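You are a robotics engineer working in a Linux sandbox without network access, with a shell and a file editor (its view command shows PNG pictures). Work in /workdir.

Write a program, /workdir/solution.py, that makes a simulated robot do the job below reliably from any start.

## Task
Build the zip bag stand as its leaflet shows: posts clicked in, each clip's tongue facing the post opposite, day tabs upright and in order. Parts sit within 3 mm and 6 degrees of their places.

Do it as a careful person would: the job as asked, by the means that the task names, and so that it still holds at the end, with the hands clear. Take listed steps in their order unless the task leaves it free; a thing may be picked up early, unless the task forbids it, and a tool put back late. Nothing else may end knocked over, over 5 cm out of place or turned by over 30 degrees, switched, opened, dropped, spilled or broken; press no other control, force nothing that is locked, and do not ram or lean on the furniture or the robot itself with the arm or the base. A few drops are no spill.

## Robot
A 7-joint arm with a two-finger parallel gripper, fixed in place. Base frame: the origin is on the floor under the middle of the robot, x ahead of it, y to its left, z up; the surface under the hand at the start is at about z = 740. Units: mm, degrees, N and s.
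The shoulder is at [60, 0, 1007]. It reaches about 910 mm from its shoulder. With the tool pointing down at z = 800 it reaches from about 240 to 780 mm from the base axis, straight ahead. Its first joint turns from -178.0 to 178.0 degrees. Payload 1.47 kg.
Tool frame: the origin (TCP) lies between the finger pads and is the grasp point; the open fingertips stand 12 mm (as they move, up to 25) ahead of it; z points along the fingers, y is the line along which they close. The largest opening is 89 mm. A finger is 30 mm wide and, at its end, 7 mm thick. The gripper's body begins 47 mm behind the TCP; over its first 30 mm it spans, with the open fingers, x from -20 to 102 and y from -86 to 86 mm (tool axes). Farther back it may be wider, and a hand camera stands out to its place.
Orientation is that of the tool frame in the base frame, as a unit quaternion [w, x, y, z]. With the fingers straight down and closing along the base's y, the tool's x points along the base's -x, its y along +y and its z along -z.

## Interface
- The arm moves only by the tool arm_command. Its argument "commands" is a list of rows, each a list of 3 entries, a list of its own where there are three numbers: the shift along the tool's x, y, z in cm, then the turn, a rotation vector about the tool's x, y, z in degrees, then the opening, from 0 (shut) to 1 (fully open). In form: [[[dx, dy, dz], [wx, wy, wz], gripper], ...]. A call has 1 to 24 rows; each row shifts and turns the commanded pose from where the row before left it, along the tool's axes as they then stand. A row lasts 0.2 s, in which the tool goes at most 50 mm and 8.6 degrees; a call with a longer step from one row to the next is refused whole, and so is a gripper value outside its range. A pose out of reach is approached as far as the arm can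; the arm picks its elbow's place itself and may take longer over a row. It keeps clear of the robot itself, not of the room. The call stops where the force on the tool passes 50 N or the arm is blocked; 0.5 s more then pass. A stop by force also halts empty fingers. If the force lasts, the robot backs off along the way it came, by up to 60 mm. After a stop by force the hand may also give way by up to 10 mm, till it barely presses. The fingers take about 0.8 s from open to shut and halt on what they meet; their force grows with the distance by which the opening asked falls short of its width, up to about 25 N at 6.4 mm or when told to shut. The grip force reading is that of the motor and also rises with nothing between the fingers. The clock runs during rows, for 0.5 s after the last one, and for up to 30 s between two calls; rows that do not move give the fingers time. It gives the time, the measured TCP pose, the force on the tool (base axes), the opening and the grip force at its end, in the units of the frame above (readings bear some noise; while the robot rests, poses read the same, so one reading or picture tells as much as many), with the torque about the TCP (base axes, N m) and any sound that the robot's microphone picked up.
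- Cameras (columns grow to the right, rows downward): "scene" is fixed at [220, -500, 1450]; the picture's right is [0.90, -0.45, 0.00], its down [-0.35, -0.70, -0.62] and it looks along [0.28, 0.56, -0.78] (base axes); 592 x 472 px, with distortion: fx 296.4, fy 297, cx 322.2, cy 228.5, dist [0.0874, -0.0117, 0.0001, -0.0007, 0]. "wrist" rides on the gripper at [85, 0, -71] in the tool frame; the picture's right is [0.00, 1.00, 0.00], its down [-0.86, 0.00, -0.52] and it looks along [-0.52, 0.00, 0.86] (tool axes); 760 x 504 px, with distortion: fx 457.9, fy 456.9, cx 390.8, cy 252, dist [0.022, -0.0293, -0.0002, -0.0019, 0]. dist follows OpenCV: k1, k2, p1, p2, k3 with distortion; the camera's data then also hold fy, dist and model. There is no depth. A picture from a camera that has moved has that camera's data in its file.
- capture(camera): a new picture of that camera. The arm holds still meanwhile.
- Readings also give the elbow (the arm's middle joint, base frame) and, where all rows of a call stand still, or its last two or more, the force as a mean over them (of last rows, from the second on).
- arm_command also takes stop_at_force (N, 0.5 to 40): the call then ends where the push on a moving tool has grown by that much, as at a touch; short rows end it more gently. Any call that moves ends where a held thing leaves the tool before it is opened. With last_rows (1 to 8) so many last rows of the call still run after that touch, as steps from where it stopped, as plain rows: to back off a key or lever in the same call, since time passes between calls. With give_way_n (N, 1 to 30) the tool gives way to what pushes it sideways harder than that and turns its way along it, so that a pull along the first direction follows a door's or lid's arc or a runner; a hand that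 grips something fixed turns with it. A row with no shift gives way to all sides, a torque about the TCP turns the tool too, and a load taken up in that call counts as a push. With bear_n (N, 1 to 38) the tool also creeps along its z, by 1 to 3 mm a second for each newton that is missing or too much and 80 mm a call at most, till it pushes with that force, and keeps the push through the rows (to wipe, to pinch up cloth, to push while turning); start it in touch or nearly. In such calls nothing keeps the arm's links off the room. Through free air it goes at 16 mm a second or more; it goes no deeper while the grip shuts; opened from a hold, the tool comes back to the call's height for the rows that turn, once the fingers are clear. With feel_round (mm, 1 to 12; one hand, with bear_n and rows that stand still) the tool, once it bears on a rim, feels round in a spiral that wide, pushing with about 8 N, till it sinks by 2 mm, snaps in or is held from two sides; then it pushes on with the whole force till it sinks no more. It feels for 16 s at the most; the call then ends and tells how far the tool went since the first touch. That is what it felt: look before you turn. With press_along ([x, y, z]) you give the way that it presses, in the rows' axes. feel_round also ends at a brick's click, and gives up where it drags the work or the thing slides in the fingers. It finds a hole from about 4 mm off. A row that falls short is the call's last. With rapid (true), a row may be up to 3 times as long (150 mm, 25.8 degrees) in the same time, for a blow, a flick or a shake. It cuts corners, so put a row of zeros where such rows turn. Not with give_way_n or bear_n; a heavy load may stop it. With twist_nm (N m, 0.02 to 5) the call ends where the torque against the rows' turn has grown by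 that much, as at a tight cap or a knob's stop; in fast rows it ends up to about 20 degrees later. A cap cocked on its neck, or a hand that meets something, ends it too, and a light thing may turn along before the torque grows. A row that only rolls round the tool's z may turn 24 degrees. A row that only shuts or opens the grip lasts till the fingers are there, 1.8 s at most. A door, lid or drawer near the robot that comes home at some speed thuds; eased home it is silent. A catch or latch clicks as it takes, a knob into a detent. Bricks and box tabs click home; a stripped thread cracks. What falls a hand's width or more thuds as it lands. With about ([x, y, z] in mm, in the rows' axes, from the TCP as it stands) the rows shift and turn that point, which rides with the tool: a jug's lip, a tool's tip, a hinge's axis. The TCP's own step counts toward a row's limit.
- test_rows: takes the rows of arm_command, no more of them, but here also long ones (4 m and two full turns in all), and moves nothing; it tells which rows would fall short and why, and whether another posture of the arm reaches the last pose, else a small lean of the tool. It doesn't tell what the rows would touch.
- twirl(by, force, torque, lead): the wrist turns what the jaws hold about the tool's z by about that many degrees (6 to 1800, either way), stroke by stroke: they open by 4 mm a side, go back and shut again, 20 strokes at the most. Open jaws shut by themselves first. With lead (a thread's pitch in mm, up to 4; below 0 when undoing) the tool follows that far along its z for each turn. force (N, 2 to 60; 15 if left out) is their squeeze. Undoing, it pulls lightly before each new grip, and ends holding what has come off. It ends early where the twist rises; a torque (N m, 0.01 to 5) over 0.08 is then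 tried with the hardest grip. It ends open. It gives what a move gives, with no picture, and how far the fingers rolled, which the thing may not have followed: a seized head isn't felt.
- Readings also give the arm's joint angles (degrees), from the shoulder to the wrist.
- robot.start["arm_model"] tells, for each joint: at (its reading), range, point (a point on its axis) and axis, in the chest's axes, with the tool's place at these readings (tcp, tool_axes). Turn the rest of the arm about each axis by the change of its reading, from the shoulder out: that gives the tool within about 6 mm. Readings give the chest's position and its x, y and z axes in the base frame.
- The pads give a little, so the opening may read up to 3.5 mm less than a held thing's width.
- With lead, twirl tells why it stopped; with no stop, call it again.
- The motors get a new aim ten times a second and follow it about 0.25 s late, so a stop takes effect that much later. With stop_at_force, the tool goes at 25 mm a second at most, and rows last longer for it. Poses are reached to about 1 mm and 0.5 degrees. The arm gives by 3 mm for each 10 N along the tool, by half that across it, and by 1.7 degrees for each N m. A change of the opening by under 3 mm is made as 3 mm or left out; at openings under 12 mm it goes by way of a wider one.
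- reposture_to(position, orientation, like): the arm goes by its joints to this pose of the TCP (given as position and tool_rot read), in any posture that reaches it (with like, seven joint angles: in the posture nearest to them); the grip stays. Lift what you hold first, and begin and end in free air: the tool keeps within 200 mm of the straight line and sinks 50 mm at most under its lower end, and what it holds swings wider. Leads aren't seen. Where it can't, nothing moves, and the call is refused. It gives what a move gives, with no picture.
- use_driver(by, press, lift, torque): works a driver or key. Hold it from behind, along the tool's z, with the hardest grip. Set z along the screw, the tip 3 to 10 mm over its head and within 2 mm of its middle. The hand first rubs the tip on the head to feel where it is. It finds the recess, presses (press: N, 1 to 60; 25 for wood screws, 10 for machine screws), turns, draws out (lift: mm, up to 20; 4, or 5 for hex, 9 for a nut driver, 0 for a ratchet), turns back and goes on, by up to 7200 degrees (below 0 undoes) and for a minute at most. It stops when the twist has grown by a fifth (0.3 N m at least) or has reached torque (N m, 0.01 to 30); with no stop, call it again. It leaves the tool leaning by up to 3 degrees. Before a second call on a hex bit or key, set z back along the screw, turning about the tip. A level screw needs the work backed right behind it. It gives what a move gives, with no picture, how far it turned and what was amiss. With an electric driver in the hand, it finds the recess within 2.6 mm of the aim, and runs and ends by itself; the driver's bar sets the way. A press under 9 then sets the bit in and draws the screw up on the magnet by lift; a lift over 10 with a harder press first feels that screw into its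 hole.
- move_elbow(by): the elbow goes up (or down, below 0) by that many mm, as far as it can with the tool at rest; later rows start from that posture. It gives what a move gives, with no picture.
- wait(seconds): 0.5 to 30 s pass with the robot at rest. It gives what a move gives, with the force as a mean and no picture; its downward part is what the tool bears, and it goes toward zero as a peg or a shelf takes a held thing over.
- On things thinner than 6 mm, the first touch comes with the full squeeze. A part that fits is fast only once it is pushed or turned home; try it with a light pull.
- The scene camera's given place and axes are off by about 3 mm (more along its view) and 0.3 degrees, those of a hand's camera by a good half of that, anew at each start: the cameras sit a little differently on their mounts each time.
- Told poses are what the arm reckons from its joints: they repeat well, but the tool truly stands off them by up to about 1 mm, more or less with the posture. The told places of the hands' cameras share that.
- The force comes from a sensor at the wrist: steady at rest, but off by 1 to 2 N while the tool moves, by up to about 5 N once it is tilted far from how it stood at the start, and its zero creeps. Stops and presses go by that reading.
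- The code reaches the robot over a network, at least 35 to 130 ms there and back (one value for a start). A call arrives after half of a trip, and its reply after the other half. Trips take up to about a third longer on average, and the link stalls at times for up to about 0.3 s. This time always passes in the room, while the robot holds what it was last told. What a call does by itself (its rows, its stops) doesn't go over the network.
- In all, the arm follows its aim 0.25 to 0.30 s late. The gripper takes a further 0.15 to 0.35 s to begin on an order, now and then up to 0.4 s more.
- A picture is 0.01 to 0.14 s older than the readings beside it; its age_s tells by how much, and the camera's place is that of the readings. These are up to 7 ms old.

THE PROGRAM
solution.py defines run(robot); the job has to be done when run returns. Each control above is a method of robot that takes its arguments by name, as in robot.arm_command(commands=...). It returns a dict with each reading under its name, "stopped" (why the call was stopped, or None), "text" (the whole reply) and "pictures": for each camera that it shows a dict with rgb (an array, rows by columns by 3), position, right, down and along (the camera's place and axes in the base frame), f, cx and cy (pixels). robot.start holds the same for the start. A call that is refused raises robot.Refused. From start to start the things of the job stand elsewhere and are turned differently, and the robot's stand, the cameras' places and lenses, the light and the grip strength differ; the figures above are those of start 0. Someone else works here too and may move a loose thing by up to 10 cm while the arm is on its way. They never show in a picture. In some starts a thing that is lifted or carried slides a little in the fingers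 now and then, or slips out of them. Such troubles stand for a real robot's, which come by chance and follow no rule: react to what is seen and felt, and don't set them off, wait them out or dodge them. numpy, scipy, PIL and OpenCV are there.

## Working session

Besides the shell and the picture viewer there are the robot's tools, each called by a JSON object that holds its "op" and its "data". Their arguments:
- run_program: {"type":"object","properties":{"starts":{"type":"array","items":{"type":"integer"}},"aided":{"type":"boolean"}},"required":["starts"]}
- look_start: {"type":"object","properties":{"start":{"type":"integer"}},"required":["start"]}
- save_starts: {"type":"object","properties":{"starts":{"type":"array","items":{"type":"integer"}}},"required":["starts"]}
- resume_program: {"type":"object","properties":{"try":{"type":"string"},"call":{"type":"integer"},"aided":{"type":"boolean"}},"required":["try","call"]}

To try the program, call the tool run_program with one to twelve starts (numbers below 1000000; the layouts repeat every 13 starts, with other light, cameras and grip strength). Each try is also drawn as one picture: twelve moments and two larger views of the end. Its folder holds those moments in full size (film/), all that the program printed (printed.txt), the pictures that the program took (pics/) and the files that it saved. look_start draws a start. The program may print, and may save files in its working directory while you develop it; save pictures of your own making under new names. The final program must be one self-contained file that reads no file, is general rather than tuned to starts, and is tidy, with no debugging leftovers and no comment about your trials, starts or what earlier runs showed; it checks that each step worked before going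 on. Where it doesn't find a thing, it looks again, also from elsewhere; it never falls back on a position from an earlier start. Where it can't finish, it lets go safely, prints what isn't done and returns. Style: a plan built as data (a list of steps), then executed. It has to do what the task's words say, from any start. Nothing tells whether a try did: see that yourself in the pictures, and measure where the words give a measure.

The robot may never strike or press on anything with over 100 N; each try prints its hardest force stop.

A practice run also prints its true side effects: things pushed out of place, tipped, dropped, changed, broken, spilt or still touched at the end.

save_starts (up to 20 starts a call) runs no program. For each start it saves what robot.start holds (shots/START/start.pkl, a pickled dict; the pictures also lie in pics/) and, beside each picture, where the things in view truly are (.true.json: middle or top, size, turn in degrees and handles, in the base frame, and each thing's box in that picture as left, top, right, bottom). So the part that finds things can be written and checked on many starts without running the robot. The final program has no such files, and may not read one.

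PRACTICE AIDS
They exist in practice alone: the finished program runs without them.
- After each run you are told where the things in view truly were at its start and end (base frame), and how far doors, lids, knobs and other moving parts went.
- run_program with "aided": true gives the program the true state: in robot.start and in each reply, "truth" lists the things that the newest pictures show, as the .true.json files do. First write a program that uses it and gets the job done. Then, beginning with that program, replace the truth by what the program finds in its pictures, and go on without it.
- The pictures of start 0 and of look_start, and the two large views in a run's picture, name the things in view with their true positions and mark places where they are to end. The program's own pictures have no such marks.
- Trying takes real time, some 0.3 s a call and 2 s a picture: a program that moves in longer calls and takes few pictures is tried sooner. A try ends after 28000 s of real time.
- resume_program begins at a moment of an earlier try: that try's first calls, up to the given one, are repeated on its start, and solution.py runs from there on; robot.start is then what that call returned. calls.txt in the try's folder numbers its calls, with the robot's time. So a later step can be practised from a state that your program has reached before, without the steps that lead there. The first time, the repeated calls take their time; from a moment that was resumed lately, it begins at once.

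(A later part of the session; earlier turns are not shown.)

```bash
cd /workdir; cat src/30_vision.py
```

```text
# ---------------------------------------------------------------- vision

HUES = {"green": (132, 38), "yellow": (52, 17), "red": (3, 18), "blue": (212, 22), "wood": (36, 17)}
RESTING = np.array([20, 20, 1, 0.4, 0.4, 10])
ANYHOW = np.array([20, 20, 20, 8, 8, 10])
LEVEL = np.array([20, 20, 0.005, 0.002, 0.002, 10])
ERROR_SPREAD = np.array([0.035] * 7 + [1.5] * 3 + [0.2] * 3)
Match = namedtuple("Match", "pose support")


def tinted(rgb, tint):
    """Which colours are of the given tint; white and grey stand for all that have no strong hue. Glare pales a tint."""
    hsv = cv2.cvtColor(np.float32(rgb).reshape(-1, 1, 3), cv2.COLOR_RGB2HSV).reshape(rgb.shape)
    if tint not in HUES:
        return hsv[..., 1] < 0.4
    (hue, play), glare = HUES[tint], (rgb > 247).sum(-1) > 1
    return (np.abs((hsv[..., 0] - hue + 180) % 360 - 180) < play) & (hsv[..., 1] > np.where(glare, 0.1, 0.27))


def lookup(image, pixels, fill=0):
    """An image's values at a table of pixel positions."""
    return cv2.remap(image, np.float32(pixels), None, cv2.INTER_LINEAR, borderValue=(fill,) * 4)


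class View:
    """A picture of the hand camera, freed of distortion."""

    def __init__(self, picture, blockers, sway, errors):
        """blockers are the blocks that ride with the tool; sway is how the tool moves with each joint."""
        axes = Rotation.from_matrix(np.array([picture["right"], picture["down"], picture["along"]]).T).as_matrix()
        self.told, self.blockers, self.sway = frame(picture["position"], axes) @ inverse(CAMERA), blockers, sway
        self.correct(errors)
        self.lens = np.array([[picture["f"], 0, picture["cx"]], [0, picture.get("fy", picture["f"]), picture["cy"]], [0, 0, 1]])
        self.size = picture["rgb"].shape[1::-1]
        maps = cv2.initUndistortRectifyMap(self.lens, np.float64(picture.get("dist", [0] * 5)), None, self.lens, self.size, cv2.CV_32FC1)
        self.rgb = cv2.GaussianBlur(cv2.remap(picture["rgb"], *maps, cv2.INTER_CUBIC, borderMode=cv2.BORDER_REPLICATE), (0, 0), 0.7)
        self.grain = np.median(np.linalg.norm(np.diff(np.float32(self.rgb[::4]), axis=1), axis=2))
        self.clear = np.zeros(self.size[::-1], np.uint8)
        self.clear[5:-5, 5:-5] = 1
        for outline in self.project(placed(self.tool, blockers)):
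            hull = cv2.convexHull(np.int32(np.clip(outline, -8000, 8000)))
            cv2.polylines(cv2.fillConvexPoly(self.clear, hull, 0), [hull], True, 0, 30)
        self.edge_field = None

    def correct(self, errors):
        """Sets the tool's and the camera's poses from the errors of the seven joints and of the camera's mount."""
        self.tool = self.told @ twist(self.sway @ errors[:7])
        self.pose = self.tool @ CAMERA @ twist(errors[7:])

    @property
    def eye(self):
        return self.pose[:3, 3]

    @property
    def matrix(self):
        return self.lens @ inverse(self.pose)[:3]

    def project(self, points):
        pixels = (points - self.eye) @ self.pose[:3, :3] @ self.lens.T
        return pixels[..., :2] / np.maximum(pixels[..., 2:], 1)

    def rays(self, pixels):
        return np.c_[pixels, np.ones(len(pixels))] @ inverse(self.lens).T @ self.pose[:3, :3].T

    def frames(self, points, border=6):
        pixels = self.project(points)
        return ((pixels > border) & (pixels < np.subtract(self.size, border))).all(-1)

    def shows(self, points, solids):
        """Which points lie in the picture and behind neither the blocks nor the fingers."""
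        shown = self.frames(points)
        if shown.any():
            solids = np.vstack([solids, placed(self.tool, self.blockers)])
            pixels, outlines = self.project(points[shown]), self.project(solids)
            across = ((outlines.max(1) > pixels.min(0)) & (outlines.min(1) < pixels.max(0))).all(1)
            shown[shown] = ~hidden(self.eye, points[shown], solids[across])
        return shown

    def edges(self):
        """The edge pixels, and for each the doubled heading of a level edge there, weighted by its strength."""
        slopes = np.stack([cv2.Sobel(self.rgb, cv2.CV_16S, *order) for order in ((1, 0), (0, 1))])
        floor = 8 * (1 + self.grain)
        rows, columns = np.nonzero(cv2.Canny(*slopes, floor, 1.6 * floor, L2gradient=True) & self.clear)
        slopes = np.float32(slopes[:, rows, columns])
        slopes = slopes[:, np.arange(len(rows)), np.linalg.norm(slopes, axis=0).argmax(1)].T
        pixels = np.c_[columns, rows]
        normals = np.c_[slopes, -dot(slopes, pixels)] @ self.lens @ self.pose[:3, :3].T
        doubled = 2 * np.arctan2(normals[:, 1], normals[:, 0])
        strength = np.minimum(1, np.linalg.norm(slopes, axis=1) / (2 * floor))
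        return pixels, np.c_[np.cos(doubled), np.sin(doubled)] * strength[:, None]

    @property
    def field(self):
        """The edges' headings as a smooth image of bytes, with 128 for zero."""
        if self.edge_field is None:
            pixels, headings = self.edges()
            field = np.zeros(self.size[::-1] + (2,), np.float32)
            field[pixels[:, 1], pixels[:, 0]] = headings
            field = 3.3 * cv2.GaussianBlur(field, (0, 0), 1.2)
            self.edge_field = np.uint8(128.5 + 127 * field / np.maximum(1, np.linalg.norm(field, axis=2, keepdims=True)))
        return self.edge_field

    def nearest_edges(self, pixels, tangents, reach):
        """For each pixel, the offset across its tangent to the best edge within reach, and that edge's weight."""
        steps = np.arange(-2 * round(reach) - 3, 2 * round(reach) + 4) / 2
        lines = pixels[:, None] + steps[:, None] * (tangents[:, None, ::-1] * [-1, 1])
        before, middle, after = (np.float32(lookup(self.rgb, lines + shift * tangents[:, None])) for shift in (-1.5, 0, 1.5))
        profile = (before + middle + after) / 3
        across = np.linalg.norm(profile[:, 2:] - profile[:, :-2], axis=2)
        left, here, right = across[:, :-2], across[:, 1:-1], across[:, 2:]
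        floor = 1.5 + self.grain
        peaks = (here >= left) & (here > right) & (here > floor) & (np.linalg.norm(after - before, axis=2)[:, 2:-2] < 1.3 * here)
        merit = peaks * np.sqrt(np.minimum(here, 40)) * np.exp(-(steps[2:-2] / reach) ** 2)
        best = np.arange(len(pixels)), merit.argmax(1)
        nudge = (left - right)[best] / np.minimum((left - 2 * here + right)[best], -1e-6)
        return steps[2:-2][best[1]] + np.clip(nudge, -1, 1) / 4, peaks[best] * np.minimum(1, here[best] / (4 * floor))

    def compare(self, points, tangents, reach):
        """The offsets from edge points to the picture's edges, their weights and their slopes in space.

        They count in pixels, or in half millimetres where those are larger.
        """
        matrix, pixels = self.matrix, self.project(points)
        depths = points @ matrix[2, :3] + matrix[2, 3]
        slopes = (matrix[:2, :3] - pixels[:, :, None] * matrix[2, :3]) / depths[:, None, None]
        along = unit(dot(slopes, tangents[:, None]))
        offsets, weights = self.nearest_edges(pixels, along, max(2, reach * self.lens[0, 0] / np.median(depths)))
        slopes = along[:, :1] * slopes[:, 1] - along[:, 1:] * slopes[:, 0]
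        grain = np.maximum(1, 0.5 * np.linalg.norm(slopes, axis=1))
        return offsets / grain, weights, slopes / grain[:, None]


def levers(slopes, points, pivot):
    """How the offsets change as the points are shifted along a pivot's axes and turned about them."""
    return np.hstack([slopes @ pivot[:3, :3], np.radians(np.cross(points - pivot[:3, 3], slopes)) @ pivot[:3, :3]])


def robust_step(slopes, offsets, weights, softness, so_far, spread):
    """The least-squares step that discounts stray offsets and keeps the whole change within its spread."""
    step = np.zeros(len(spread))
    for _ in range(5):
        weighted = slopes.T * (weights / (1 + ((offsets - slopes @ step.astype(slopes.dtype)) / softness) ** 2))
        step = np.linalg.solve(weighted @ slopes + np.diag(2.0 / spread ** 2), weighted @ offsets - 2 * so_far / spread ** 2)
    return step


def sightings(shape, pose, views, others):
    """The views that show a shape, each with the indices of the edge samples shown and which of them must stand out."""
    seen, points, solids = [], placed(pose, shape.edges), np.vstack([placed(pose, shape.solids), others])
    for view in views:
        shown = np.nonzero(view.shows(points, solids))[0]
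        facing = dot(shape.sides[shown], (placed(inverse(pose), view.eye[None]) - shape.edges[shown])[:, None]) > 0
        outline = shape.marked[shown] | (facing[:, 0] != facing[:, 1])
        if outline.sum() >= 6:
            seen.append((view, shown, outline))
    return seen


def fit(shape, pose, views, others=NO_SOLIDS, spread=RESTING, axes=np.eye(3), reaches=(4, 2.5, 1.5, 1)):
    """Moves a pose till the shape's edges lie on the pictures' edges.

    spread is how far it is expected to shift along the axes and turn about them. The match's support
    is the share of the shape's outline that the pictures confirm, with its short edges counting for more.
    """
    change = np.zeros(6)
    for stage, reach in enumerate(reaches):
        if stage % 2 == 0:
            seen = sightings(shape, pose, views, others)
        if not seen:
            return Match(pose, 0.0)
        rows = []
        for view, shown, outline in seen:
            points = placed(pose, shape.edges[shown])
            offsets, weights, slopes = view.compare(points, turned(pose, shape.tangents[shown]), reach)
            rows.append((levers(slopes, points, frame(pose[:3, 3], axes)), offsets, weights, outline, shown))
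        slopes, offsets, weights, outline, shown = (np.concatenate(column) for column in zip(*rows))
        step = robust_step(slopes, offsets, weights * np.where(outline, 1, 0.5), 0.45 * reach, change, spread)
        pose, change = moved(pose, step, axes), change + step
    hits = (np.abs(offsets - slopes @ step) < 1.2) & (weights > 0)
    direction = np.abs(shape.tangents[shown]).argmax(1)
    counts, confirmed = np.bincount(direction, outline), np.bincount(direction, outline & hits)
    return Match(pose, np.average(confirmed / (counts + 1), weights=np.sqrt(counts)))


def calibrate(things, views, errors, reaches):
    """Adjusts the things' poses and the errors of the joints and the camera's mount till all views agree."""
    spread = np.concatenate([ERROR_SPREAD] + [LEVEL if thing.shape is BASE else RESTING for thing in things])
    change = np.r_[errors, np.zeros(6 * len(things))]
    for stage, reach in enumerate(reaches):
        if stage % 2 == 0:
            seen = [sightings(thing.shape, thing.pose, views, NO_SOLIDS) for thing in things]
        rows = []
        for index, thing in enumerate(things):
            for view, shown, outline in seen[index]:
                some = shown[outline][::3]
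                points = placed(thing.pose, thing.shape.edges[some])
                offsets, weights, slopes = view.compare(points, turned(thing.pose, thing.shape.tangents[some]), reach)
                block = np.zeros((len(points), len(spread)), np.float32)
                block[:, :13] = -np.hstack([levers(slopes, points, view.tool) @ view.sway, levers(slopes, points, view.pose)])
                block[:, 13 + 6 * index:19 + 6 * index] = levers(slopes, points, frame(thing.place))
                rows.append((block, np.float32(offsets), np.float32(weights)))
        step = robust_step(*(np.concatenate(column) for column in zip(*rows)), 0.45 * reach, change, spread)
        change = change + step
        for thing, motion in zip(things, step[13:].reshape(-1, 6)):
            thing.pose = moved(thing.pose, motion)
        for view in views:
            view.correct(change[:13])
    return change[:13]


def colouring(shape, pose, views, others=NO_SOLIDS):
    """The share of the shape's plain faces that show its tint, and how bright its dark faces are beside them."""
    points, normals = placed(pose, shape.patches), turned(pose, shape.patch_normals)
    plain, dimness = [np.zeros(1)], []
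    for view in views:
        shown = dot(normals, unit(view.eye - points)) > 0.3
        shown[shown] = view.shows(points[shown], np.vstack([placed(pose, shape.solids), others]))
        if shown.any():
            rgb, dark = lookup(view.rgb, view.project(points[shown])[None])[0], shape.patch_dark[shown]
            plain.append(tinted(rgb, shape.tint)[~dark])
            if dark.sum() > 2 and (~dark).sum() > 2:
                dimness.append(rgb[dark].max(1).mean() / (1 + np.median(rgb[~dark].max(1))))
    return np.concatenate(plain).mean(), np.median(dimness) if dimness else np.nan


def tint_share(points, tint, views):
    """For each point, the share of the views framing it that show the tint close by."""
    shown = np.array([lookup(view.clear, view.project(points)[None])[0] for view in views])
    coloured = [lookup(cv2.dilate(np.uint8(tinted(view.rgb, tint)), np.ones((5, 5))), view.project(points)[None])[0] for view in views]
    return (shown * coloured).sum(0) / np.maximum(1, shown.sum(0))


class Sheet:
    """The views laid flat on a level plane and averaged, so that only edges at that height stay sharp."""

    def __init__(self, views, height, area, step=1.5):
        low, high = area
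        self.low, self.step = low, step
        size = np.int32((high - low) / step) + 1
        total = np.zeros((size[1], size[0], 6), np.float32)
        for view in views:
            reach = 0.85 * (view.eye[2] - height)
            first = np.clip(np.int32((view.eye[:2] - reach - low) / step), 0, size)
            last = np.clip(np.int32((view.eye[:2] + reach - low) / step), 0, size)
            if (last > first).all():
                corner = low + first * step
                warp = view.matrix @ [[step, 0, corner[0]], [0, step, corner[1]], [0, 0, height], [0, 0, 1]]
                field, rgb, clear = (cv2.warpPerspective(image, warp, tuple(map(int, last - first)), flags=cv2.INTER_LINEAR | cv2.WARP_INVERSE_MAP)
                                     for image in (view.field, view.rgb, view.clear))
                x, y = (np.float32(corner[k] + step * np.arange(last[k] - first[k]) - view.eye[k]) / reach for k in (0, 1))
                weight = clear * np.maximum(0, 1 - x ** 2 - y[:, None] ** 2, dtype=np.float32)
                total[first[1]:last[1], first[0]:last[0]] += np.dstack([np.float32(field) / 127 - 128 / 127, rgb, clear]) * weight[..., None]
        self.weight = total[..., 5]
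        self.field, self.rgb = total[..., :2] / (total[..., 5:] + 0.8), total[..., 2:5] / (total[..., 5:] + 1e-6)

    def at(self, image, points):
        cells = np.clip(np.int32((points[..., :2] - self.low) / self.step + 0.5), 0, np.subtract(image.shape[1::-1], 1))
        return image[cells[..., 1], cells[..., 0]]


def proposals(shape, rest, views, area, count, taken=NO_SOLIDS):
    """Likely poses of a shape that lies as in the rest pose, in an area and outside the taken blocks; the best first."""
    points, tangents = placed(rest, shape.edges), turned(rest, shape.tangents)
    upper = (turned(rest, shape.sides)[..., 2].max(1) > 0.9) & (points[:, 2] > points[:, 2].max() - 6.5)
    points, tangents = points[upper], tangents[upper]
    headings = np.arctan2(tangents[:, 1], tangents[:, 0]) + np.pi / 2
    sheet = Sheet(views, np.median(points[:, 2]), area)
    field = cv2.GaussianBlur(sheet.field, (0, 0), 0.8)
    strength = np.linalg.norm(field, axis=2)
    patches = placed(rest, shape.patches)[(turned(rest, shape.patch_normals)[:, 2] > 0.9) & ~shape.patch_dark]
    patches = patches[np.linspace(0, len(patches) - 1, 9).astype(int)]
    coloured = cv2.dilate(np.uint8(tinted(sheet.rgb, shape.tint)), np.ones((9, 9)))
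    rows, columns = np.nonzero((strength > 0.2) & (cv2.dilate(coloured, np.ones((7, 7))) > 0))
    spots = np.c_[sheet.low + np.c_[columns, rows] * sheet.step, np.zeros(len(rows))]
    across = np.arctan2(field[rows, columns, 1], field[rows, columns, 0]) / 2

    def best(poses, samples, kept):
        some = np.linspace(0, len(points) - 1, samples).astype(int)
        doubled = 2 * (headings[some] + np.arctan2(poses[:, 1, 0], poses[:, 0, 0])[:, None])
        scores = dot(sheet.at(field, placed(poses, points[some])), np.stack([np.cos(doubled), np.sin(doubled)], -1)).mean(1)
        order = np.argsort(-scores)[:kept]
        return poses[order[scores[order] > 0.1]]

    likely = []
    for anchor, flip in itertools.product(np.linspace(0, len(points) - 1, 4).astype(int), (0, 180)):
        poses = frame(spots, rotation(Z, np.degrees(across - headings[anchor]) + flip)) @ frame(-points[anchor] * [1, 1, 0])
        likely.append(best(poses[sheet.at(coloured, placed(poses, patches)).mean(1) > 0.5], 12, 600))
    poses = best(np.vstack(likely), 100, 4000)
    poses, chosen = poses @ rest, []
    poses = poses[outside(poses[:, :3, 3], taken) > 5]
    while len(poses) and len(chosen) < count:
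        chosen.append(poses[0])
        poses = poses[apart(poses, poses[0])[0] > np.clip(shape.radius / 4, 12, 20)]
    return chosen


def edge_cloud(views):
    """The points in space at which several views agree on an edge."""
    found = []
    for index, view in enumerate(views):
        others = sorted((other for other in views if np.linalg.norm(other.eye - view.eye) > 40),
                        key=lambda other: np.linalg.norm(other.eye - view.eye))[:11]
        pixels, headings = view.edges()
        some = np.random.default_rng(index).permutation(len(pixels))[:4500]
        rays, headings = view.rays(pixels[some]), np.float32(unit(headings[some]))
        steep = rays[:, 2] < -0.5
        rays, headings = rays[steep] / -rays[steep, 2:], headings[steep]
        if len(others) < 3 or not len(rays):
            continue
        nearness = np.linspace(1, 2.1, 130, dtype=np.float32) / np.float32(view.eye[2] - TABLE + 6)
        agreement, witnesses = np.zeros((2, len(rays), len(nearness)), np.float32)
        for other in others:
            start, way = np.float32(other.matrix @ np.r_[view.eye, 1]), np.float32(rays @ other.matrix[:, :3].T)
            u, v, w = (way[:, k, None] + start[k] * nearness for k in range(3))
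            spots = np.dstack([u, v]) / np.maximum(w, 1e-3)[..., None]
            bearing = 2 * np.arctan2(*(other.eye - view.eye)[1::-1])
            crosswise = np.float32(np.sqrt(0.51 + 0.49 * headings @ [[np.cos(bearing)], [np.sin(bearing)]]))
            field, weight = np.float32(lookup(other.field, spots, 128)) - 128, lookup(other.clear, spots) * crosswise
            agreement += weight * np.clip((field[..., 0] * headings[:, :1] + field[..., 1] * headings[:, 1:]) / 100, 0, 1)
            witnesses += weight
        score = agreement / (witnesses + 1)
        best = score.argmax(1)
        rival = np.where(np.abs(np.arange(len(nearness)) - best[:, None]) > 5, score, 0).max(1)
        sure = (score.max(1) > 0.6) & (score.max(1) - rival > 0.14)
        found.append(np.c_[view.eye + rays[sure] / nearness[best[sure], None], np.full(sure.sum(), index)])
    points = np.vstack(found + [np.zeros((0, 4))])
    distances, neighbours = cKDTree(points[:, :3]).query(points[:, :3], 8, distance_upper_bound=4)
    seconded = (np.isfinite(distances) & (np.r_[points[:, 3], 0][neighbours] != points[:, 3:])).sum(1) >= 2
    return points[seconded, :3]


def strays(shape, cloud, count):
    """Likely poses of a shape that may lie in any way, by how well its upper edges run through a cloud; the best first."""
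    chance, tree = np.random.default_rng(0), cKDTree(cloud)

    def nearness(points):
        return np.maximum(0, 1 - (tree.query(points, distance_upper_bound=4)[0] / 4) ** 2)

    def along(origins, ways):
        across = unit(np.cross(ways, chance.normal(size=ways.shape)))
        return frame(origins, np.stack([ways, across, np.cross(ways, across)], -1))

    def best(poses, samples, kept):
        some = np.linspace(0, len(shape.edges) - 1, samples).astype(int)
        poses = poses[placed(poses, shape.edges[some])[..., 2].min(1) > TABLE - 4]
        upper = (shape.sides[some] @ poses[:, None, 2, :3, None]).max((2, 3)) > 0.3
        return poses[np.argsort(-(nearness(placed(poses, shape.edges[some])) * upper).sum(1))[:kept]]

    def distinct(poses, kept):
        chosen = []
        while len(poses) and len(chosen) < kept:
            chosen.append(poses[0])
            poses = poses[np.linalg.norm(placed(poses, shape.corners) - placed(poses[0], shape.corners), axis=2).max(1) > 8]
        return chosen

    lines = cloud[chance.integers(len(cloud), size=(150000, 2))]
    lengths = np.linalg.norm(lines[:, 1] - lines[:, 0], axis=1)
    lines = lines[(lengths > min(0.6 * shape.radius, 30)) & (lengths < 1.6 * shape.radius)]
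    lines = lines[nearness(np.linspace(lines[:, 0], lines[:, 1], 6, axis=1)[:, 1:-1]).min(1, initial=1) > 0.7]
    if not len(lines):
        return []
    lines, samples = lines[chance.integers(len(lines), size=30000)], chance.integers(len(shape.edges), size=30000)
    poses = along(lines.mean(1), unit(lines[:, 1] - lines[:, 0])) @ inverse(along(shape.edges[samples], shape.tangents[samples]))
    polished = []
    for pose in distinct(best(best(poses, 24, 1500), 90, 300), 4 * count):
        for size in (3, 2, 1.3, 0.8):
            nudges = chance.normal(0, size, (60, 6)) * np.repeat([0.7, 40 / shape.radius], 3) * (np.arange(60) > 0)[:, None]
            pose = np.vstack([best(pose @ twist(nudges), 90, 1), pose[None]])[0]
        polished.append(pose)
    return distinct(best(np.array(polished), 150, 4 * count), count) if polished else []
```

```bash
cd /workdir; cat src/40_world.py
```

```text
# ---------------------------------------------------------------- what is known of the table

KIT = {BASE: 1, RACK: 1, RAIL: 2, POST: 6, CLIP: 6, MON: 1, TUE: 1, WED: 1, HOLDER: 1}
USUAL_RESTS = {POST: [(0, 0), (1, 0), (1, 8), (2, 0)], **{tab: [(0, 6), (1, 0), (1, 18)] for tab in TABS}}
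WORKSPACE = np.array([[200.0, -800.0], [1100.0, 700.0]])
MAST = np.array([-100.0, 170.0])
ROBOT_BODY = np.array([(x + radius * np.cos(a), y + radius * np.sin(a), z)
                       for x, y, radius, top in ((60, 0, 95, 1080), (*MAST, 70, 1560))
                       for a, z in grid(np.arange(0, 6.2, 0.2), range(740, top, 20))])


class Thing:
    """One of the kit's things. Once it is built in, seat is its pose in the base's frame."""

    def __init__(self, shape, pose):
        self.shape, self.pose, self.seat = shape, pose, None

    @property
    def place(self):
        return self.pose[:3, 3]

    @property
    def solids(self):
        return placed(self.pose, self.shape.solids)

    @property
    def skin(self):
        return placed(self.pose, self.shape.skin)


class Assembly:
    """The base with the parts that are built in, as one shape to fit."""

    def __init__(self, parts):
        members = [(BASE, SAME)] + [(part.shape, part.seat) for part in parts]
        for name, carry in (("solids", placed), ("edges", placed), ("tangents", turned), ("sides", turned)):
            setattr(self, name, np.vstack([carry(seat, getattr(shape, name)) for shape, seat in members]))
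        self.marked = np.concatenate([shape.marked for shape, _ in members])


class Obstacles:
    """Points to keep clear of, above a floor."""

    def __init__(self, points, floor):
        self.tree, self.floor = cKDTree(points, balanced_tree=False, compact_nodes=False), floor

    def gap(self, centres, radii, enough):
        """The least gap between each set of spheres and the points, up to the gap that is enough."""
        gaps = np.full(centres.shape[:-1], float(enough))
        for radius in np.unique(radii):
            some = radii == radius
            gaps[..., some] = self.tree.query(centres[..., some, :], distance_upper_bound=radius + enough)[0] - radius
        return gaps.min(-1, initial=enough)

    def room(self, centres, radii, enough):
        """The same, with the floor counted in."""
        return np.minimum(self.gap(centres, radii, enough), (centres[..., 2] - radii).min(-1) - self.floor)


def within(points, area):
    return ((points[..., :2] >= area[0]) & (points[..., :2] <= area[1])).all(-1)


def views_of(pose, views, count=8):
    framing = [view for view in views if view.frames(pose[:3, 3], 15)]
    return sorted(framing or views, key=lambda view: np.linalg.norm(view.eye - pose[:3, 3]))[:count]


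def overlap(shape, pose, thing, depth):
    """The share of a shape's surface that would lie that deep within another thing."""
    return (outside(placed(inverse(thing.pose) @ pose, shape.skin[::5]), thing.shape.solids) < -depth).mean()


def filled_down(points):
    """The points, and more that fill the room beneath them."""
    tops = np.unique(np.round(points / [4, 4, 12]), axis=0) * [4, 4, 12]
    beneath = np.unique(np.vstack([tops - depth * Z for depth in range(12, 300, 12)]), axis=0)
    return np.vstack([points, beneath[beneath[:, 2] > TABLE]])


class World:
    """The kit's things, the walls, and the edges of all other things: as clutter now, and as scenery at the first look."""

    def __init__(self):
        self.things, self.failed_grasps, self.floor = [], [], TABLE + 160
        self.scenery = self.walls = np.zeros((0, 3))
        self.set_clutter(np.zeros((0, 3)))

    def set_clutter(self, points):
        """The room beneath the clutter's edges counts as filled, and what is tall enough to be knocked over as a hazard."""
        self.clutter, self.bulk = points, filled_down(points)
        self.hazards = Obstacles(filled_down(points[points[:, 2] > TABLE + 16]), TABLE)

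    def all(self, shape):
        return [thing for thing in self.things if thing.shape is shape]

    @property
    def base(self):
        return self.all(BASE)[0]

    @property
    def built(self):
        return [thing for thing in self.things if thing.seat is not None]

    def loose(self, shape):
        return [thing for thing in self.all(shape) if thing.seat is None]

    @property
    def lacking(self):
        return [shape for shape, count in KIT.items() if shape.grips and len(self.all(shape)) < count]

    def lies_by_base(self, thing):
        skin = placed(inverse(self.base.pose), thing.skin)
        return (outside(skin * [1, 1, 0], BASE.solids[:1]) < 35).any()

    def move_base(self, pose):
        self.base.pose = pose
        for part in self.built:
            part.pose = pose @ part.seat

    def solids(self, near, without=()):
        """The blocks of the things that might hide a pose from the camera."""
        return np.vstack([NO_SOLIDS] + [thing.solids for thing in self.things if thing not in without
                                        and np.linalg.norm(thing.place - near[:3, 3]) < thing.shape.radius + 170])

    def obstacles(self, without=(), hollow=False):
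        """All that stands in the way; if it is to be hollow, with nothing but the edges of the clutter."""
        skins = [thing.skin for thing in self.things if thing not in without]
        return Obstacles(np.vstack([ROBOT_BODY, self.walls, self.clutter if hollow else self.bulk, *skins]), self.floor)

    def map_walls(self, views):
        """Fences the table off where the green wall or the unseen begins, wider at the height of sills, and on past the robot."""
        sheet = Sheet(views, TABLE, WORKSPACE, step=5)
        greenness = (sheet.rgb[..., 1] - sheet.rgb[..., ::2].max(2)) / (sheet.rgb.mean(2) + 5)
        green = ndimage.binary_opening(greenness > np.median(greenness[sheet.weight > 0]) + 0.13, np.ones((3, 3)))
        patches, count = ndimage.label(green)
        wall = green & (np.bincount(patches.ravel(), minlength=count + 1)[patches] > 300)
        regions, _ = ndimage.label((sheet.weight > 0) & ~wall)
        table = ndimage.binary_fill_holes(regions == np.bincount(regions[regions > 0]).argmax())
        inset = ndimage.distance_transform_edt(table | (np.arange(table.shape[1]) < 24) & table[:, 24:25]) * sheet.step
        fence = []
        for distance, heights in ((0, range(740, 980, 20)), (40, range(980, 1400, 20))):
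            rows, columns = np.nonzero((inset > distance) & (inset <= distance + sheet.step))
            fence += [np.c_[sheet.low + np.c_[columns, rows][::2] * sheet.step, np.full(len(rows), height)[::2]] for height in heights]
        fence = np.vstack(fence)
        ends = fence[fence[:, 0] < WORKSPACE[0, 0] + 12]
        self.walls = np.vstack([fence] + [ends - back * X for back in range(20, 500, 20)])

    def recognise(self, shape, pose, views, without=(), spread=RESTING, loyalty=0.0):
        """Fits a shape near a pose, each way round that it might lie; the other ways must be better by the loyalty.

        Ways that tip the thing over must be better still, unless it may lie anyhow. The match's support
        is zero where the colours deny it.
        """
        views, others = views_of(pose, views), self.solids(pose, without)
        guesses = pose @ shape.doubles
        if shape is POST and abs(pose[2, 2]) < 0.1:
            guesses[1] = moved(pose, np.r_[0, 0, 0, 180 * Z])
        best = Match(pose, 0.0)
        for index, guess in enumerate(guesses):
            match = fit(shape, guess, views, others, spread)
            if match.support < 0.3 and index == 0:
                break
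            tipped = spread is not ANYHOW and abs(guess[2, 2] - pose[2, 2]) > 0.5
            merit = match.support - loyalty * bool(index) - 0.1 * tipped
            if merit > max(0.4, best.support):
                share, dimness = colouring(shape, match.pose, views, others)
                merit -= 2 * np.nan_to_num(np.clip(dimness - 0.8, 0, 0.2)) * (shape is POST)
                if share > (0.3 if shape.tint in HUES else 0.6) and merit > best.support:
                    best = Match(match.pose, merit)
        return best

    def admit(self, shape, poses, views, least=0.52, **manner):
        """Takes in the best of the poses that the views confirm, till the kit's number is reached."""
        matches = [self.recognise(shape, pose, views, **manner) for pose in poses]
        for match in sorted(matches, key=lambda match: -match.support):
            if match.support > (least if shape.grips else 0.42) and len(self.all(shape)) < KIT[shape]:
                if (all(overlap(shape, match.pose, thing, -0.7) < 0.3 for thing in self.all(shape))
                        and overlap(shape, match.pose, self.base, 1.5) < 0.35):
                    self.things.append(Thing(shape, match.pose))

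    def find_base(self, views, area):
        """Finds the base anew, with all that is built on it."""
        poses = [thing.pose for thing in self.all(BASE)] + proposals(BASE, raised(SAME, TABLE), views, area, 4)
        assembly = Assembly(self.built)
        matches = [fit(assembly, pose @ turn, views_of(pose, views, 12), spread=LEVEL, reaches=(7, 4, 2.5, 2))
                   for pose in poses for turn in BASE.doubles]
        best = max(matches, key=lambda match: match.support, default=Match(SAME, 0))
        if best.support > 0.4:
            self.things += [] if self.all(BASE) else [Thing(BASE, best.pose)]
            self.move_base(best.pose)
        return best.support > 0.4

    def find_parts(self, views, area, carried=None, least=0.52):
        """Replaces the loose things known in an area by those that the views show with the least support."""
        earlier = [thing for thing in self.things if thing.seat is None and thing.shape is not BASE
                   and thing is not carried and within(thing.place, area)]
        self.things = [thing for thing in self.things if thing not in earlier]
        wider = np.clip(area + [[-100], [100]], *WORKSPACE)
        for shape, count in KIT.items():
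            self.admit(shape, [thing.pose for thing in earlier if thing.shape is shape], views, loyalty=0.08)
            for rest, height in USUAL_RESTS.get(shape, [(0, 0)]):
                if len(self.all(shape)) < count:
                    taken = np.vstack([NO_SOLIDS] + [thing.solids for thing in self.all(shape) if thing is not carried])
                    poses = proposals(shape, raised(shape.rests[rest], TABLE + height), views, wider, 2 * count + 4, taken)
                    self.admit(shape, poses, views, least)

    def find_clutter(self, cloud, area, carried=None):
        """Replaces the clutter known in an area by what an edge cloud shows."""
        cloud = cloud[within(cloud, area) & (cloud[:, 2] > TABLE + 8)]
        cloud = self.foreign(np.vstack([self.clutter[~within(self.clutter, area)], cloud]), carried)
        self.set_clutter(cloud[cKDTree(cloud).query_ball_point(cloud, 12, return_length=True) >= 14])
        self.floor = TABLE

    def unexplained(self, cloud):
        """The points above the table that belong neither to the kit's known things nor to the scenery."""
        cloud = cloud[cloud[:, 2] > TABLE + 2]
        cloud = cloud[cKDTree(self.scenery).query(cloud, distance_upper_bound=7)[0] > 6]
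        return cloud[outside(cloud, np.vstack([thing.solids for thing in self.things])) > 2]

    def suspects(self, cloud, views):
        """The places at which most unexplained points gather that stand out well and have the tint of a lacking part."""
        cloud = self.unexplained(cloud)
        cloud = cloud[outside(cloud - 4 * Z, np.vstack([thing.solids for thing in self.things])) > 2]
        if len(cloud):
            cloud = cloud[sum(tint_share(cloud, shape.tint, views) for shape in self.lacking) * np.ones(len(cloud)) > 0.6]
        while len(cloud):
            crowd = cloud[max(cKDTree(cloud).query_ball_point(cloud, 30), key=len)]
            if len(crowd) < 8:
                break
            yield crowd.mean(0)
            cloud = cloud[np.linalg.norm(cloud - crowd.mean(0), axis=1) > 70]

    def find_stray(self, views, place, doubted=None):
        """Seeks the parts that are lacking around a place, however they may lie; a doubted part is sought anew."""
        self.things = [thing for thing in self.things if thing is not doubted]
        cloud = self.unexplained(edge_cloud(views))
        for shape in self.lacking:
            near = cloud[np.linalg.norm(cloud - place, axis=1) < 1.6 * shape.radius + 20]
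            poses = [doubted.pose] if doubted and doubted.shape is shape else []
            self.admit(shape, poses + (strays(shape, near, 4) if len(near) > 20 else []), views, spread=ANYHOW)
            for tab in self.all(shape) if shape in TABS else []:
                self.read_lettering(tab, views)
        self.set_clutter(self.foreign(self.clutter))

    def read_lettering(self, tab, views):
        """Turns a tab's pose about its face till the lettering lies where the views show it."""
        poses, others = tab.pose @ spin(Y, np.arange(0.0, 360, 90)), self.solids(tab.pose, [tab])
        dimness = np.nan_to_num([colouring(tab.shape, pose, views, others)[1] for pose in poses], nan=1)
        tab.pose = poses[(dimness - 0.08 * poses[:, 2, 2]).argmin()]

    def foreign(self, points, carried=None):
        """The points that belong to none of the kit's things."""
        for thing in self.things:
            if thing is not carried and len(points):
                skin = thing.skin
                distances, nearest = cKDTree(skin[:, :2]).query(points[:, :2], distance_upper_bound=7)
                points = points[(distances > 6) | ((points[:, 2] > skin[:, 2].max() + 9) & (thing.shape is not BASE))]
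        return points
```

```bash
cd /workdir; cat src/50_arm.py
```

```text
# ---------------------------------------------------------------- the arm

class Setback(Exception):
    """Something did not go as planned. The step may be tried again, after a new look around the place if one is given."""

    def __init__(self, reason, place=None):
        super().__init__(reason)
        self.place = place


class NoWay(Setback):
    """The arm cannot get to a pose."""


def told_pose(reading):
    return frame(reading["position"], Rotation.from_quat(np.roll(reading["tool_rot"], -1)).as_matrix())


def angle_about(axis, start, end):
    return np.degrees(np.arctan2(np.cross(start, end) @ axis, dot(start, end) - (start @ axis) * (end @ axis)))


def two_turns(outer, inner, start, end, side):
    """The angles about two square axes that carry one vector into another; side picks one of two ways."""
    a, b = (end @ outer)[..., None], (start @ inner)[..., None]
    between = a * outer + b * inner + side[:, None] * np.sqrt(dot(end, end)[..., None] - a ** 2 - b ** 2 + 0j) * np.cross(outer, inner)
    between = np.where(between.imag == 0, between.real, np.nan)
    return angle_about(outer, between, end), angle_about(inner, start, between)


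class Kinematics:
    """The arm's joints, from the model that the robot tells."""

    LINK_SHARES, LINK_RADII = np.linspace(0, 1, 6)[:, None], np.array([58.0, 58, 58, 64, 64, 64])

    def __init__(self, start):
        model = start["arm_model"]
        chest = frame(start["chest position"], np.array(start["chest axes"]).T)
        self.zero, self.tool = np.array(model["at"]), told_pose(start)
        self.points, self.axes = placed(chest, np.array(model["point"])), unit(turned(chest, np.array(model["axis"])))
        self.shoulder, self.elbow, self.wrist = self.points[[1, 3, 5]]
        self.low, self.high = np.array(model["range"], float).T + [[4], [-4]]
        self.low[3], self.high[3], self.low[5], self.high[5] = 30, 166, -45, 135
        self.missed = []
        self.span = np.linalg.norm(placed(self.joint(3, self.low[3] - self.zero[3]), self.wrist[None]) - self.shoulder)

    def joint(self, index, change):
        axes = rotation(self.axes[index], change)
        return frame(self.points[index] - axes @ self.points[index], axes)

    def chain(self, postures):
        return list(itertools.accumulate((self.joint(k, postures[..., k] - self.zero[k]) for k in range(7)), np.matmul))

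    def sway(self, posture):
        """How the tool shifts and turns, in its own axes, for a degree more in each joint."""
        chain = np.array(self.chain(posture))
        chain = inverse(chain[6] @ self.tool) @ chain
        points, axes = placed(chain, self.points[:, None])[:, 0], turned(chain, self.axes[:, None])[:, 0]
        return np.hstack([np.radians(np.cross(points, axes)), axes]).T

    def forward(self, postures):
        """The tool's poses, and the centres of spheres along the forearm from wrist to elbow."""
        chain = self.chain(postures)
        wrist, elbow = placed(chain[5], self.wrist[None]), placed(chain[3], self.elbow[None])
        return chain[6] @ self.tool, wrist + self.LINK_SHARES * (elbow - wrist)

    def in_reach(self, poses):
        wrist = placed(inverse(self.tool), self.wrist[None])[0]
        shoulder = turned(np.swapaxes(poses, -1, -2), (self.shoulder - poses[..., :3, 3])[..., None, :])[..., 0, :]
        return np.hypot(np.hypot(shoulder[..., 0], shoulder[..., 1]) - np.hypot(*wrist[:2]), shoulder[..., 2] - wrist[2]) < self.span

    @np.errstate(invalid="ignore")
    def postures(self, pose):
        """The postures that reach a pose, in closed form for each whole degree of the last joint."""
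        axes, last = self.axes, np.arange(self.low[6], self.high[6]) - self.zero[6]
        chain = pose @ inverse(self.tool) @ self.joint(6, -last)
        reach = placed(chain, self.wrist[None])[:, 0] - self.shoulder
        picks = grid(np.nonzero(np.linalg.norm(reach, axis=1) < self.span)[0], (-1, 1), (-1, 1)).reshape(-1, 3)
        chain, reach, last = (values[picks[:, 0].astype(int)] for values in (chain[:, :3, :3], reach, last))
        fore, upper = self.wrist - self.elbow, self.shoulder - self.elbow
        bend = angle_about(axes[3], fore, upper)
        cosine = (fore @ fore + upper @ upper - dot(reach, reach)) / (2 * np.linalg.norm(fore) * np.linalg.norm(upper))
        elbow = bend - np.sign(bend) * np.degrees(np.arccos(cosine))
        bent = rotation(axes[3], elbow)
        wrist = two_turns(axes[4], axes[5], (reach[:, None] @ chain)[:, 0], fore - upper @ bent, picks[:, 1])
        rest = chain @ np.swapaxes(bent @ rotation(axes[4], wrist[0]) @ rotation(axes[5], wrist[1]), 1, 2)
        shoulder = two_turns(axes[0], axes[1], axes[2], rest @ axes[2], picks[:, 2])
        roll = np.swapaxes(rotation(axes[0], shoulder[0]) @ rotation(axes[1], shoulder[1]), 1, 2) @ rest
        changes = np.stack([*shoulder, angle_about(axes[2], axes[3], roll @ axes[3]), elbow, *wrist, last], 1)
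        postures = (changes + self.zero + 180) % 360 - 180
        return postures[((postures >= self.low) & (postures <= self.high)).all(1)]

    def strain(self, postures):
        """How awkward postures are: near the joints' limits, rolled, missed before, or with the elbow ill placed."""
        margins = np.minimum(postures - self.low, self.high - postures)
        elbow = self.forward(postures)[1][:, -1]
        return (np.maximum(0, 1 - margins / 18) ** 2 @ [3, 3, 3, 2, 3, 2, 3] + np.abs(postures[:, [2, 4]]).sum(1) / 250
                + sum(2 * (np.abs(postures - missed).max(1) < 20) for missed in self.missed[-6:])
                + np.maximum(0, 1250 - elbow[:, 2]) / 150 + 50 * (elbow[:, 2] < 1000) + np.maximum(0, 10 - elbow[:, 0]) / 25
                + np.maximum(0, 210 - np.linalg.norm(elbow[:, :2] - MAST, axis=1)) / 25)

    def column(self, pose, lift, obstacles, near):
        """The best posture at a height over a pose from which the tool can go straight down to it, and its cost."""
        upper, lower = self.postures(raised(pose, lift)), self.postures(pose)
        if len(upper) and len(lower):
            steps, nearest = cKDTree(lower).query(upper)
            costs = (self.strain(upper) + self.strain(lower)[nearest]) / 2 + (steps / 50) ** 2 + np.abs(upper - near).max(1) / 300
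            for index in np.argsort(costs)[:60:4]:
                links = self.forward(np.array([upper[index], lower[nearest[index]]]))[1]
                if costs[index] < 12 and obstacles.room(links, self.LINK_RADII, 12).min() >= 12:
                    return upper[index], costs[index]
        return None, np.inf


class Arm:
    """Moves the robot, and keeps track of the pose that it was last told to hold."""

    HOME = np.array([430.0, 0.0])

    def __init__(self, robot):
        self.robot, self.reading, self.kinematics = robot, robot.start, Kinematics(robot.start)
        self.errors = np.zeros(13)
        self.told_aim, self.opening = told_pose(self.reading), min(self.width, WIDEST)

    def error(self, posture):
        """How the tool truly stands, seen from its told pose."""
        return twist(self.kinematics.sway(posture) @ self.errors[:7])

    @property
    def pose(self):
        return told_pose(self.reading) @ self.error(self.joints)

    @property
    def aim(self):
        return self.told_aim @ self.error(self.joints)

    @property
    def joints(self):
        return np.array(self.reading["joint angles"], float)

    @property
    def width(self):
        return self.reading["width"]

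    @property
    def force(self):
        return np.array(self.reading["wrist_force"], float)

    def view(self, held=NO_SOLIDS):
        """Takes a picture. Later moves count from the camera's told place, which takes the arm's sag out of them."""
        picture = self.robot.capture(camera="wrist")["pictures"]["wrist"]
        view = View(picture, np.vstack([fingers(self.width), held]), self.kinematics.sway(self.joints), self.errors)
        self.told_aim = view.told
        return view

    def grip(self, width):
        self.opening = float(np.clip(width, 0, WIDEST))
        self.reading = self.robot.arm_command(commands=[[[0, 0, 0], [0, 0, 0], self.opening / WIDEST]])

    def glide(self, target, stride=40, **guard):
        """Goes straight to a pose by strides. Returns the sounds heard; a stop leaves the aim where the tool got to."""
        start, target = self.told_aim, target @ inverse(self.error(self.joints))
        way = target[:3, 3] - start[:3, 3]
        turn = Rotation.from_matrix(start[:3, :3].T @ target[:3, :3]).as_rotvec(degrees=True)
        count = int(max(np.linalg.norm(way) / stride, np.linalg.norm(turn) / 7)) + 1
        rows = [[(way @ start[:3, :3] @ rotation(turn, np.linalg.norm(turn) * k / count) / count / 10).tolist(),
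                 (turn / count).tolist(), self.opening / WIDEST] for k in range(count)]
        rows += [] if guard else [[[0, 0, 0], [0, 0, 0], self.opening / WIDEST]]
        self.told_aim, heard = target, ""
        for first in range(0, len(rows), 24):
            self.reading = self.robot.arm_command(commands=rows[first:first + 24], **guard)
            heard += str(self.reading.get("heard", ""))
            if self.reading["stopped"]:
                here = told_pose(self.reading)
                share = (here[:3, 3] - start[:3, 3]) @ way / max(way @ way, 1e-9)
                self.told_aim = frame(start[:3, 3] + share * way, target[:3, :3]) if guard else here
                break
        return heard

    def reach(self, target, stride=40):
        """Glides to a pose in free air and tells whether the tool got there."""
        for _ in range(2):
            self.glide(target, stride)
            distance, angle = apart(self.pose, target)
            if self.reading["stopped"] or (distance < 2.5 and angle < 1.5):
                return not self.reading["stopped"]
            self.told_aim = told_pose(self.reading)
        return False

    def feel(self, target, force=4, stride=3):
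        """Glides slowly towards a pose till something pushes back, and tells how far short of it the tool is."""
        self.glide(target, stride, stop_at_force=force)
        return apart(self.pose, target)[0]

    def feel_round(self, radius, force):
        """Bears down on a rim and feels round in a spiral till the tool sinks."""
        self.reading = self.robot.arm_command(commands=[[[0, 0, 0], [0, 0, 0], self.opening / WIDEST]], bear_n=force,
                                              feel_round=radius, press_along=(-self.told_aim[2, :3]).tolist())
        self.told_aim = frame(self.reading["position"], self.told_aim[:3, :3])

    def relax(self, lift=0.3):
        """Takes the strain off the tool where it stands."""
        self.glide(raised(self.pose, lift))

    def room(self, postures, body, obstacles):
        """How much room the hand's spheres and the forearm have in each posture. The tool has to stay over what is mapped."""
        poses, links = self.kinematics.forward(postures)
        room = obstacles.room(np.concatenate([placed(poses, body[0]), links], -2), np.r_[body[1], Kinematics.LINK_RADII], 30)
        return np.minimum(room, poses[..., 0, 3] - WORKSPACE[0, 0])

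    def clear_way(self, start, end, body, obstacles, margin):
        """Whether the straight way between two postures keeps a margin; near its ends it may be as close as they are."""
        poses, links = self.kinematics.forward(np.linspace(start, end, 9))
        length = np.linalg.norm(np.diff(np.concatenate([placed(poses, body[0]), links], 1), axis=0), axis=2).max(1).sum()
        count = int(length / 12) + 3
        room, growth = self.room(np.linspace(start, end, count), body, obstacles), 0.1 * np.linspace(0, length, count) - 3
        return (room >= np.minimum(margin, np.minimum(room[0] + growth, room[-1] + growth[::-1]))).all()

    def waypoints(self, posture, body, obstacles):
        """Postures with room to spare above a posture and towards the middle of the workspace."""
        pose = self.kinematics.forward(posture)[0]
        inward = np.r_[unit(self.HOME - pose[:2, 3]), 0]
        for up, back in ((60, 0), (130, 0), (10, 60), (50, 50), (30, 140), (120, 110), (220, 60), (200, 220)):
            options = self.kinematics.postures(frame(up * Z + back * inward) @ pose)
            if len(options):
                option = options[(np.linalg.norm(options - posture, axis=1) + 10 * self.kinematics.strain(options)).argmin()]
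                if self.room(option, body, obstacles) > 16:
                    yield option

    def detours(self, postures, body, obstacles):
        """Easy postures with room to spare, scattered round the given ones."""
        kinematics, chance = self.kinematics, np.random.default_rng(0)
        options = np.clip(chance.normal(np.repeat(postures, 120, 0), 18), kinematics.low, kinematics.high)
        options = options[(self.room(options, body, obstacles) > 28) & (kinematics.forward(options)[0][:, 2, 2] < -0.2)]
        return options[kinematics.strain(options) < 12][::4]

    def route(self, goal, body, obstacles):
        """The shortest chain of postures from here to the goal whose legs are all clear, by the widest margin that serves."""
        start = self.joints
        if self.clear_way(start, goal, body, obstacles, 28):
            return [goal]
        usual = [start, goal] + [node for near in (start, goal, (start + goal) / 2) for node in self.waypoints(near, body, obstacles)]
        for margin, roundabout in ((28, False), (16, False), (16, True), (8, True)):
            nodes = np.array(usual + list(self.detours(np.linspace(start, goal, 5), body, obstacles) if roundabout else []))
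            lengths = np.linalg.norm((nodes[:, None] - nodes) * [1.5, 2, 1, 1.5, 0.7, 1, 0.4], axis=2) + 15
            checked = set()
            while (previous := csgraph.dijkstra(lengths, indices=0, return_predecessors=True)[1])[1] >= 0:
                path = [1]
                while path[0] != 0:
                    path.insert(0, previous[path[0]])
                for leg in zip(path, path[1:]):
                    if leg not in checked and not self.clear_way(*nodes[list(leg)], body, obstacles, margin):
                        lengths[leg] = lengths[leg[::-1]] = 0
                        break
                    checked.add(leg)
                else:
                    return list(nodes[path[1:]])
        raise NoWay("there is no clear way")

    def follow(self, start, end):
        """Goes from one posture to another by the joints, and tells whether it got there.

        The way is halved where the tool would swing wide, sink or sway, or where the robot refuses it.
        """
        poses = self.kinematics.forward(np.linspace(start, end, 13))[0]
        places, pointing = poses[:, :3, 3], poses[:, :3, 2]
        swing = np.linalg.norm(places - np.linspace(places[0], places[-1], 13), axis=1).max()
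        sway = np.ptp(np.degrees(np.arccos(np.clip(pointing @ pointing[[0, -1]].T, -1, 1))).sum(1))
        short = np.abs(end - start).max() < 12
        if short or (swing < 110 and sway < 14 and places[:, 2].min() > places[[0, -1], 2].min() - 25):
            jumped = self.jump(poses[-1], end)
            if jumped or short:
                return (jumped or self.reach(poses[-1], 15)) and np.abs(self.joints - end).max() < 25
        return self.follow(start, (start + end) / 2) and self.follow((start + end) / 2, end)

    def reposture(self, target, posture):
        """Has the robot go to a pose by its joints, and tells whether it agreed to."""
        target = target @ inverse(self.error(posture))
        quaternion = np.roll(Rotation.from_matrix(target[:3, :3]).as_quat(), 1)
        try:
            self.reading = self.robot.reposture_to(position=target[:3, 3].tolist(), orientation=quaternion.tolist(),
                                                   like=posture.tolist())
        except self.robot.Refused:
            return False
        self.told_aim = told_pose(self.reading) if self.reading["stopped"] else target
        return True

    def jump(self, target, posture):
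        """The same, but after a stop the arm goes back the way it came."""
        before = self.aim, self.joints
        agreed = self.reposture(target, posture)
        if agreed and self.reading["stopped"]:
            setback = Setback(self.reading["stopped"], self.pose[:3, 3])
            self.kinematics.missed.append(posture)
            self.reposture(*before)
            raise setback
        return agreed

    def travel(self, pose, lift, body, obstacles):
        """Goes by the joints and around the obstacles to a height over a pose, from where it can go straight down."""
        for _ in range(4):
            posture, _ = self.kinematics.column(pose, lift, obstacles, self.joints)
            if posture is None:
                raise NoWay("the place is out of reach")
            path = [self.joints] + self.route(posture, body, obstacles)
            if all(self.follow(*leg) for leg in zip(path, path[1:])):
                return
            if self.reading["stopped"]:
                raise Setback(self.reading["stopped"], self.pose[:3, 3])
            self.kinematics.missed.append(posture)
        raise NoWay("the arm finds no way there")
```

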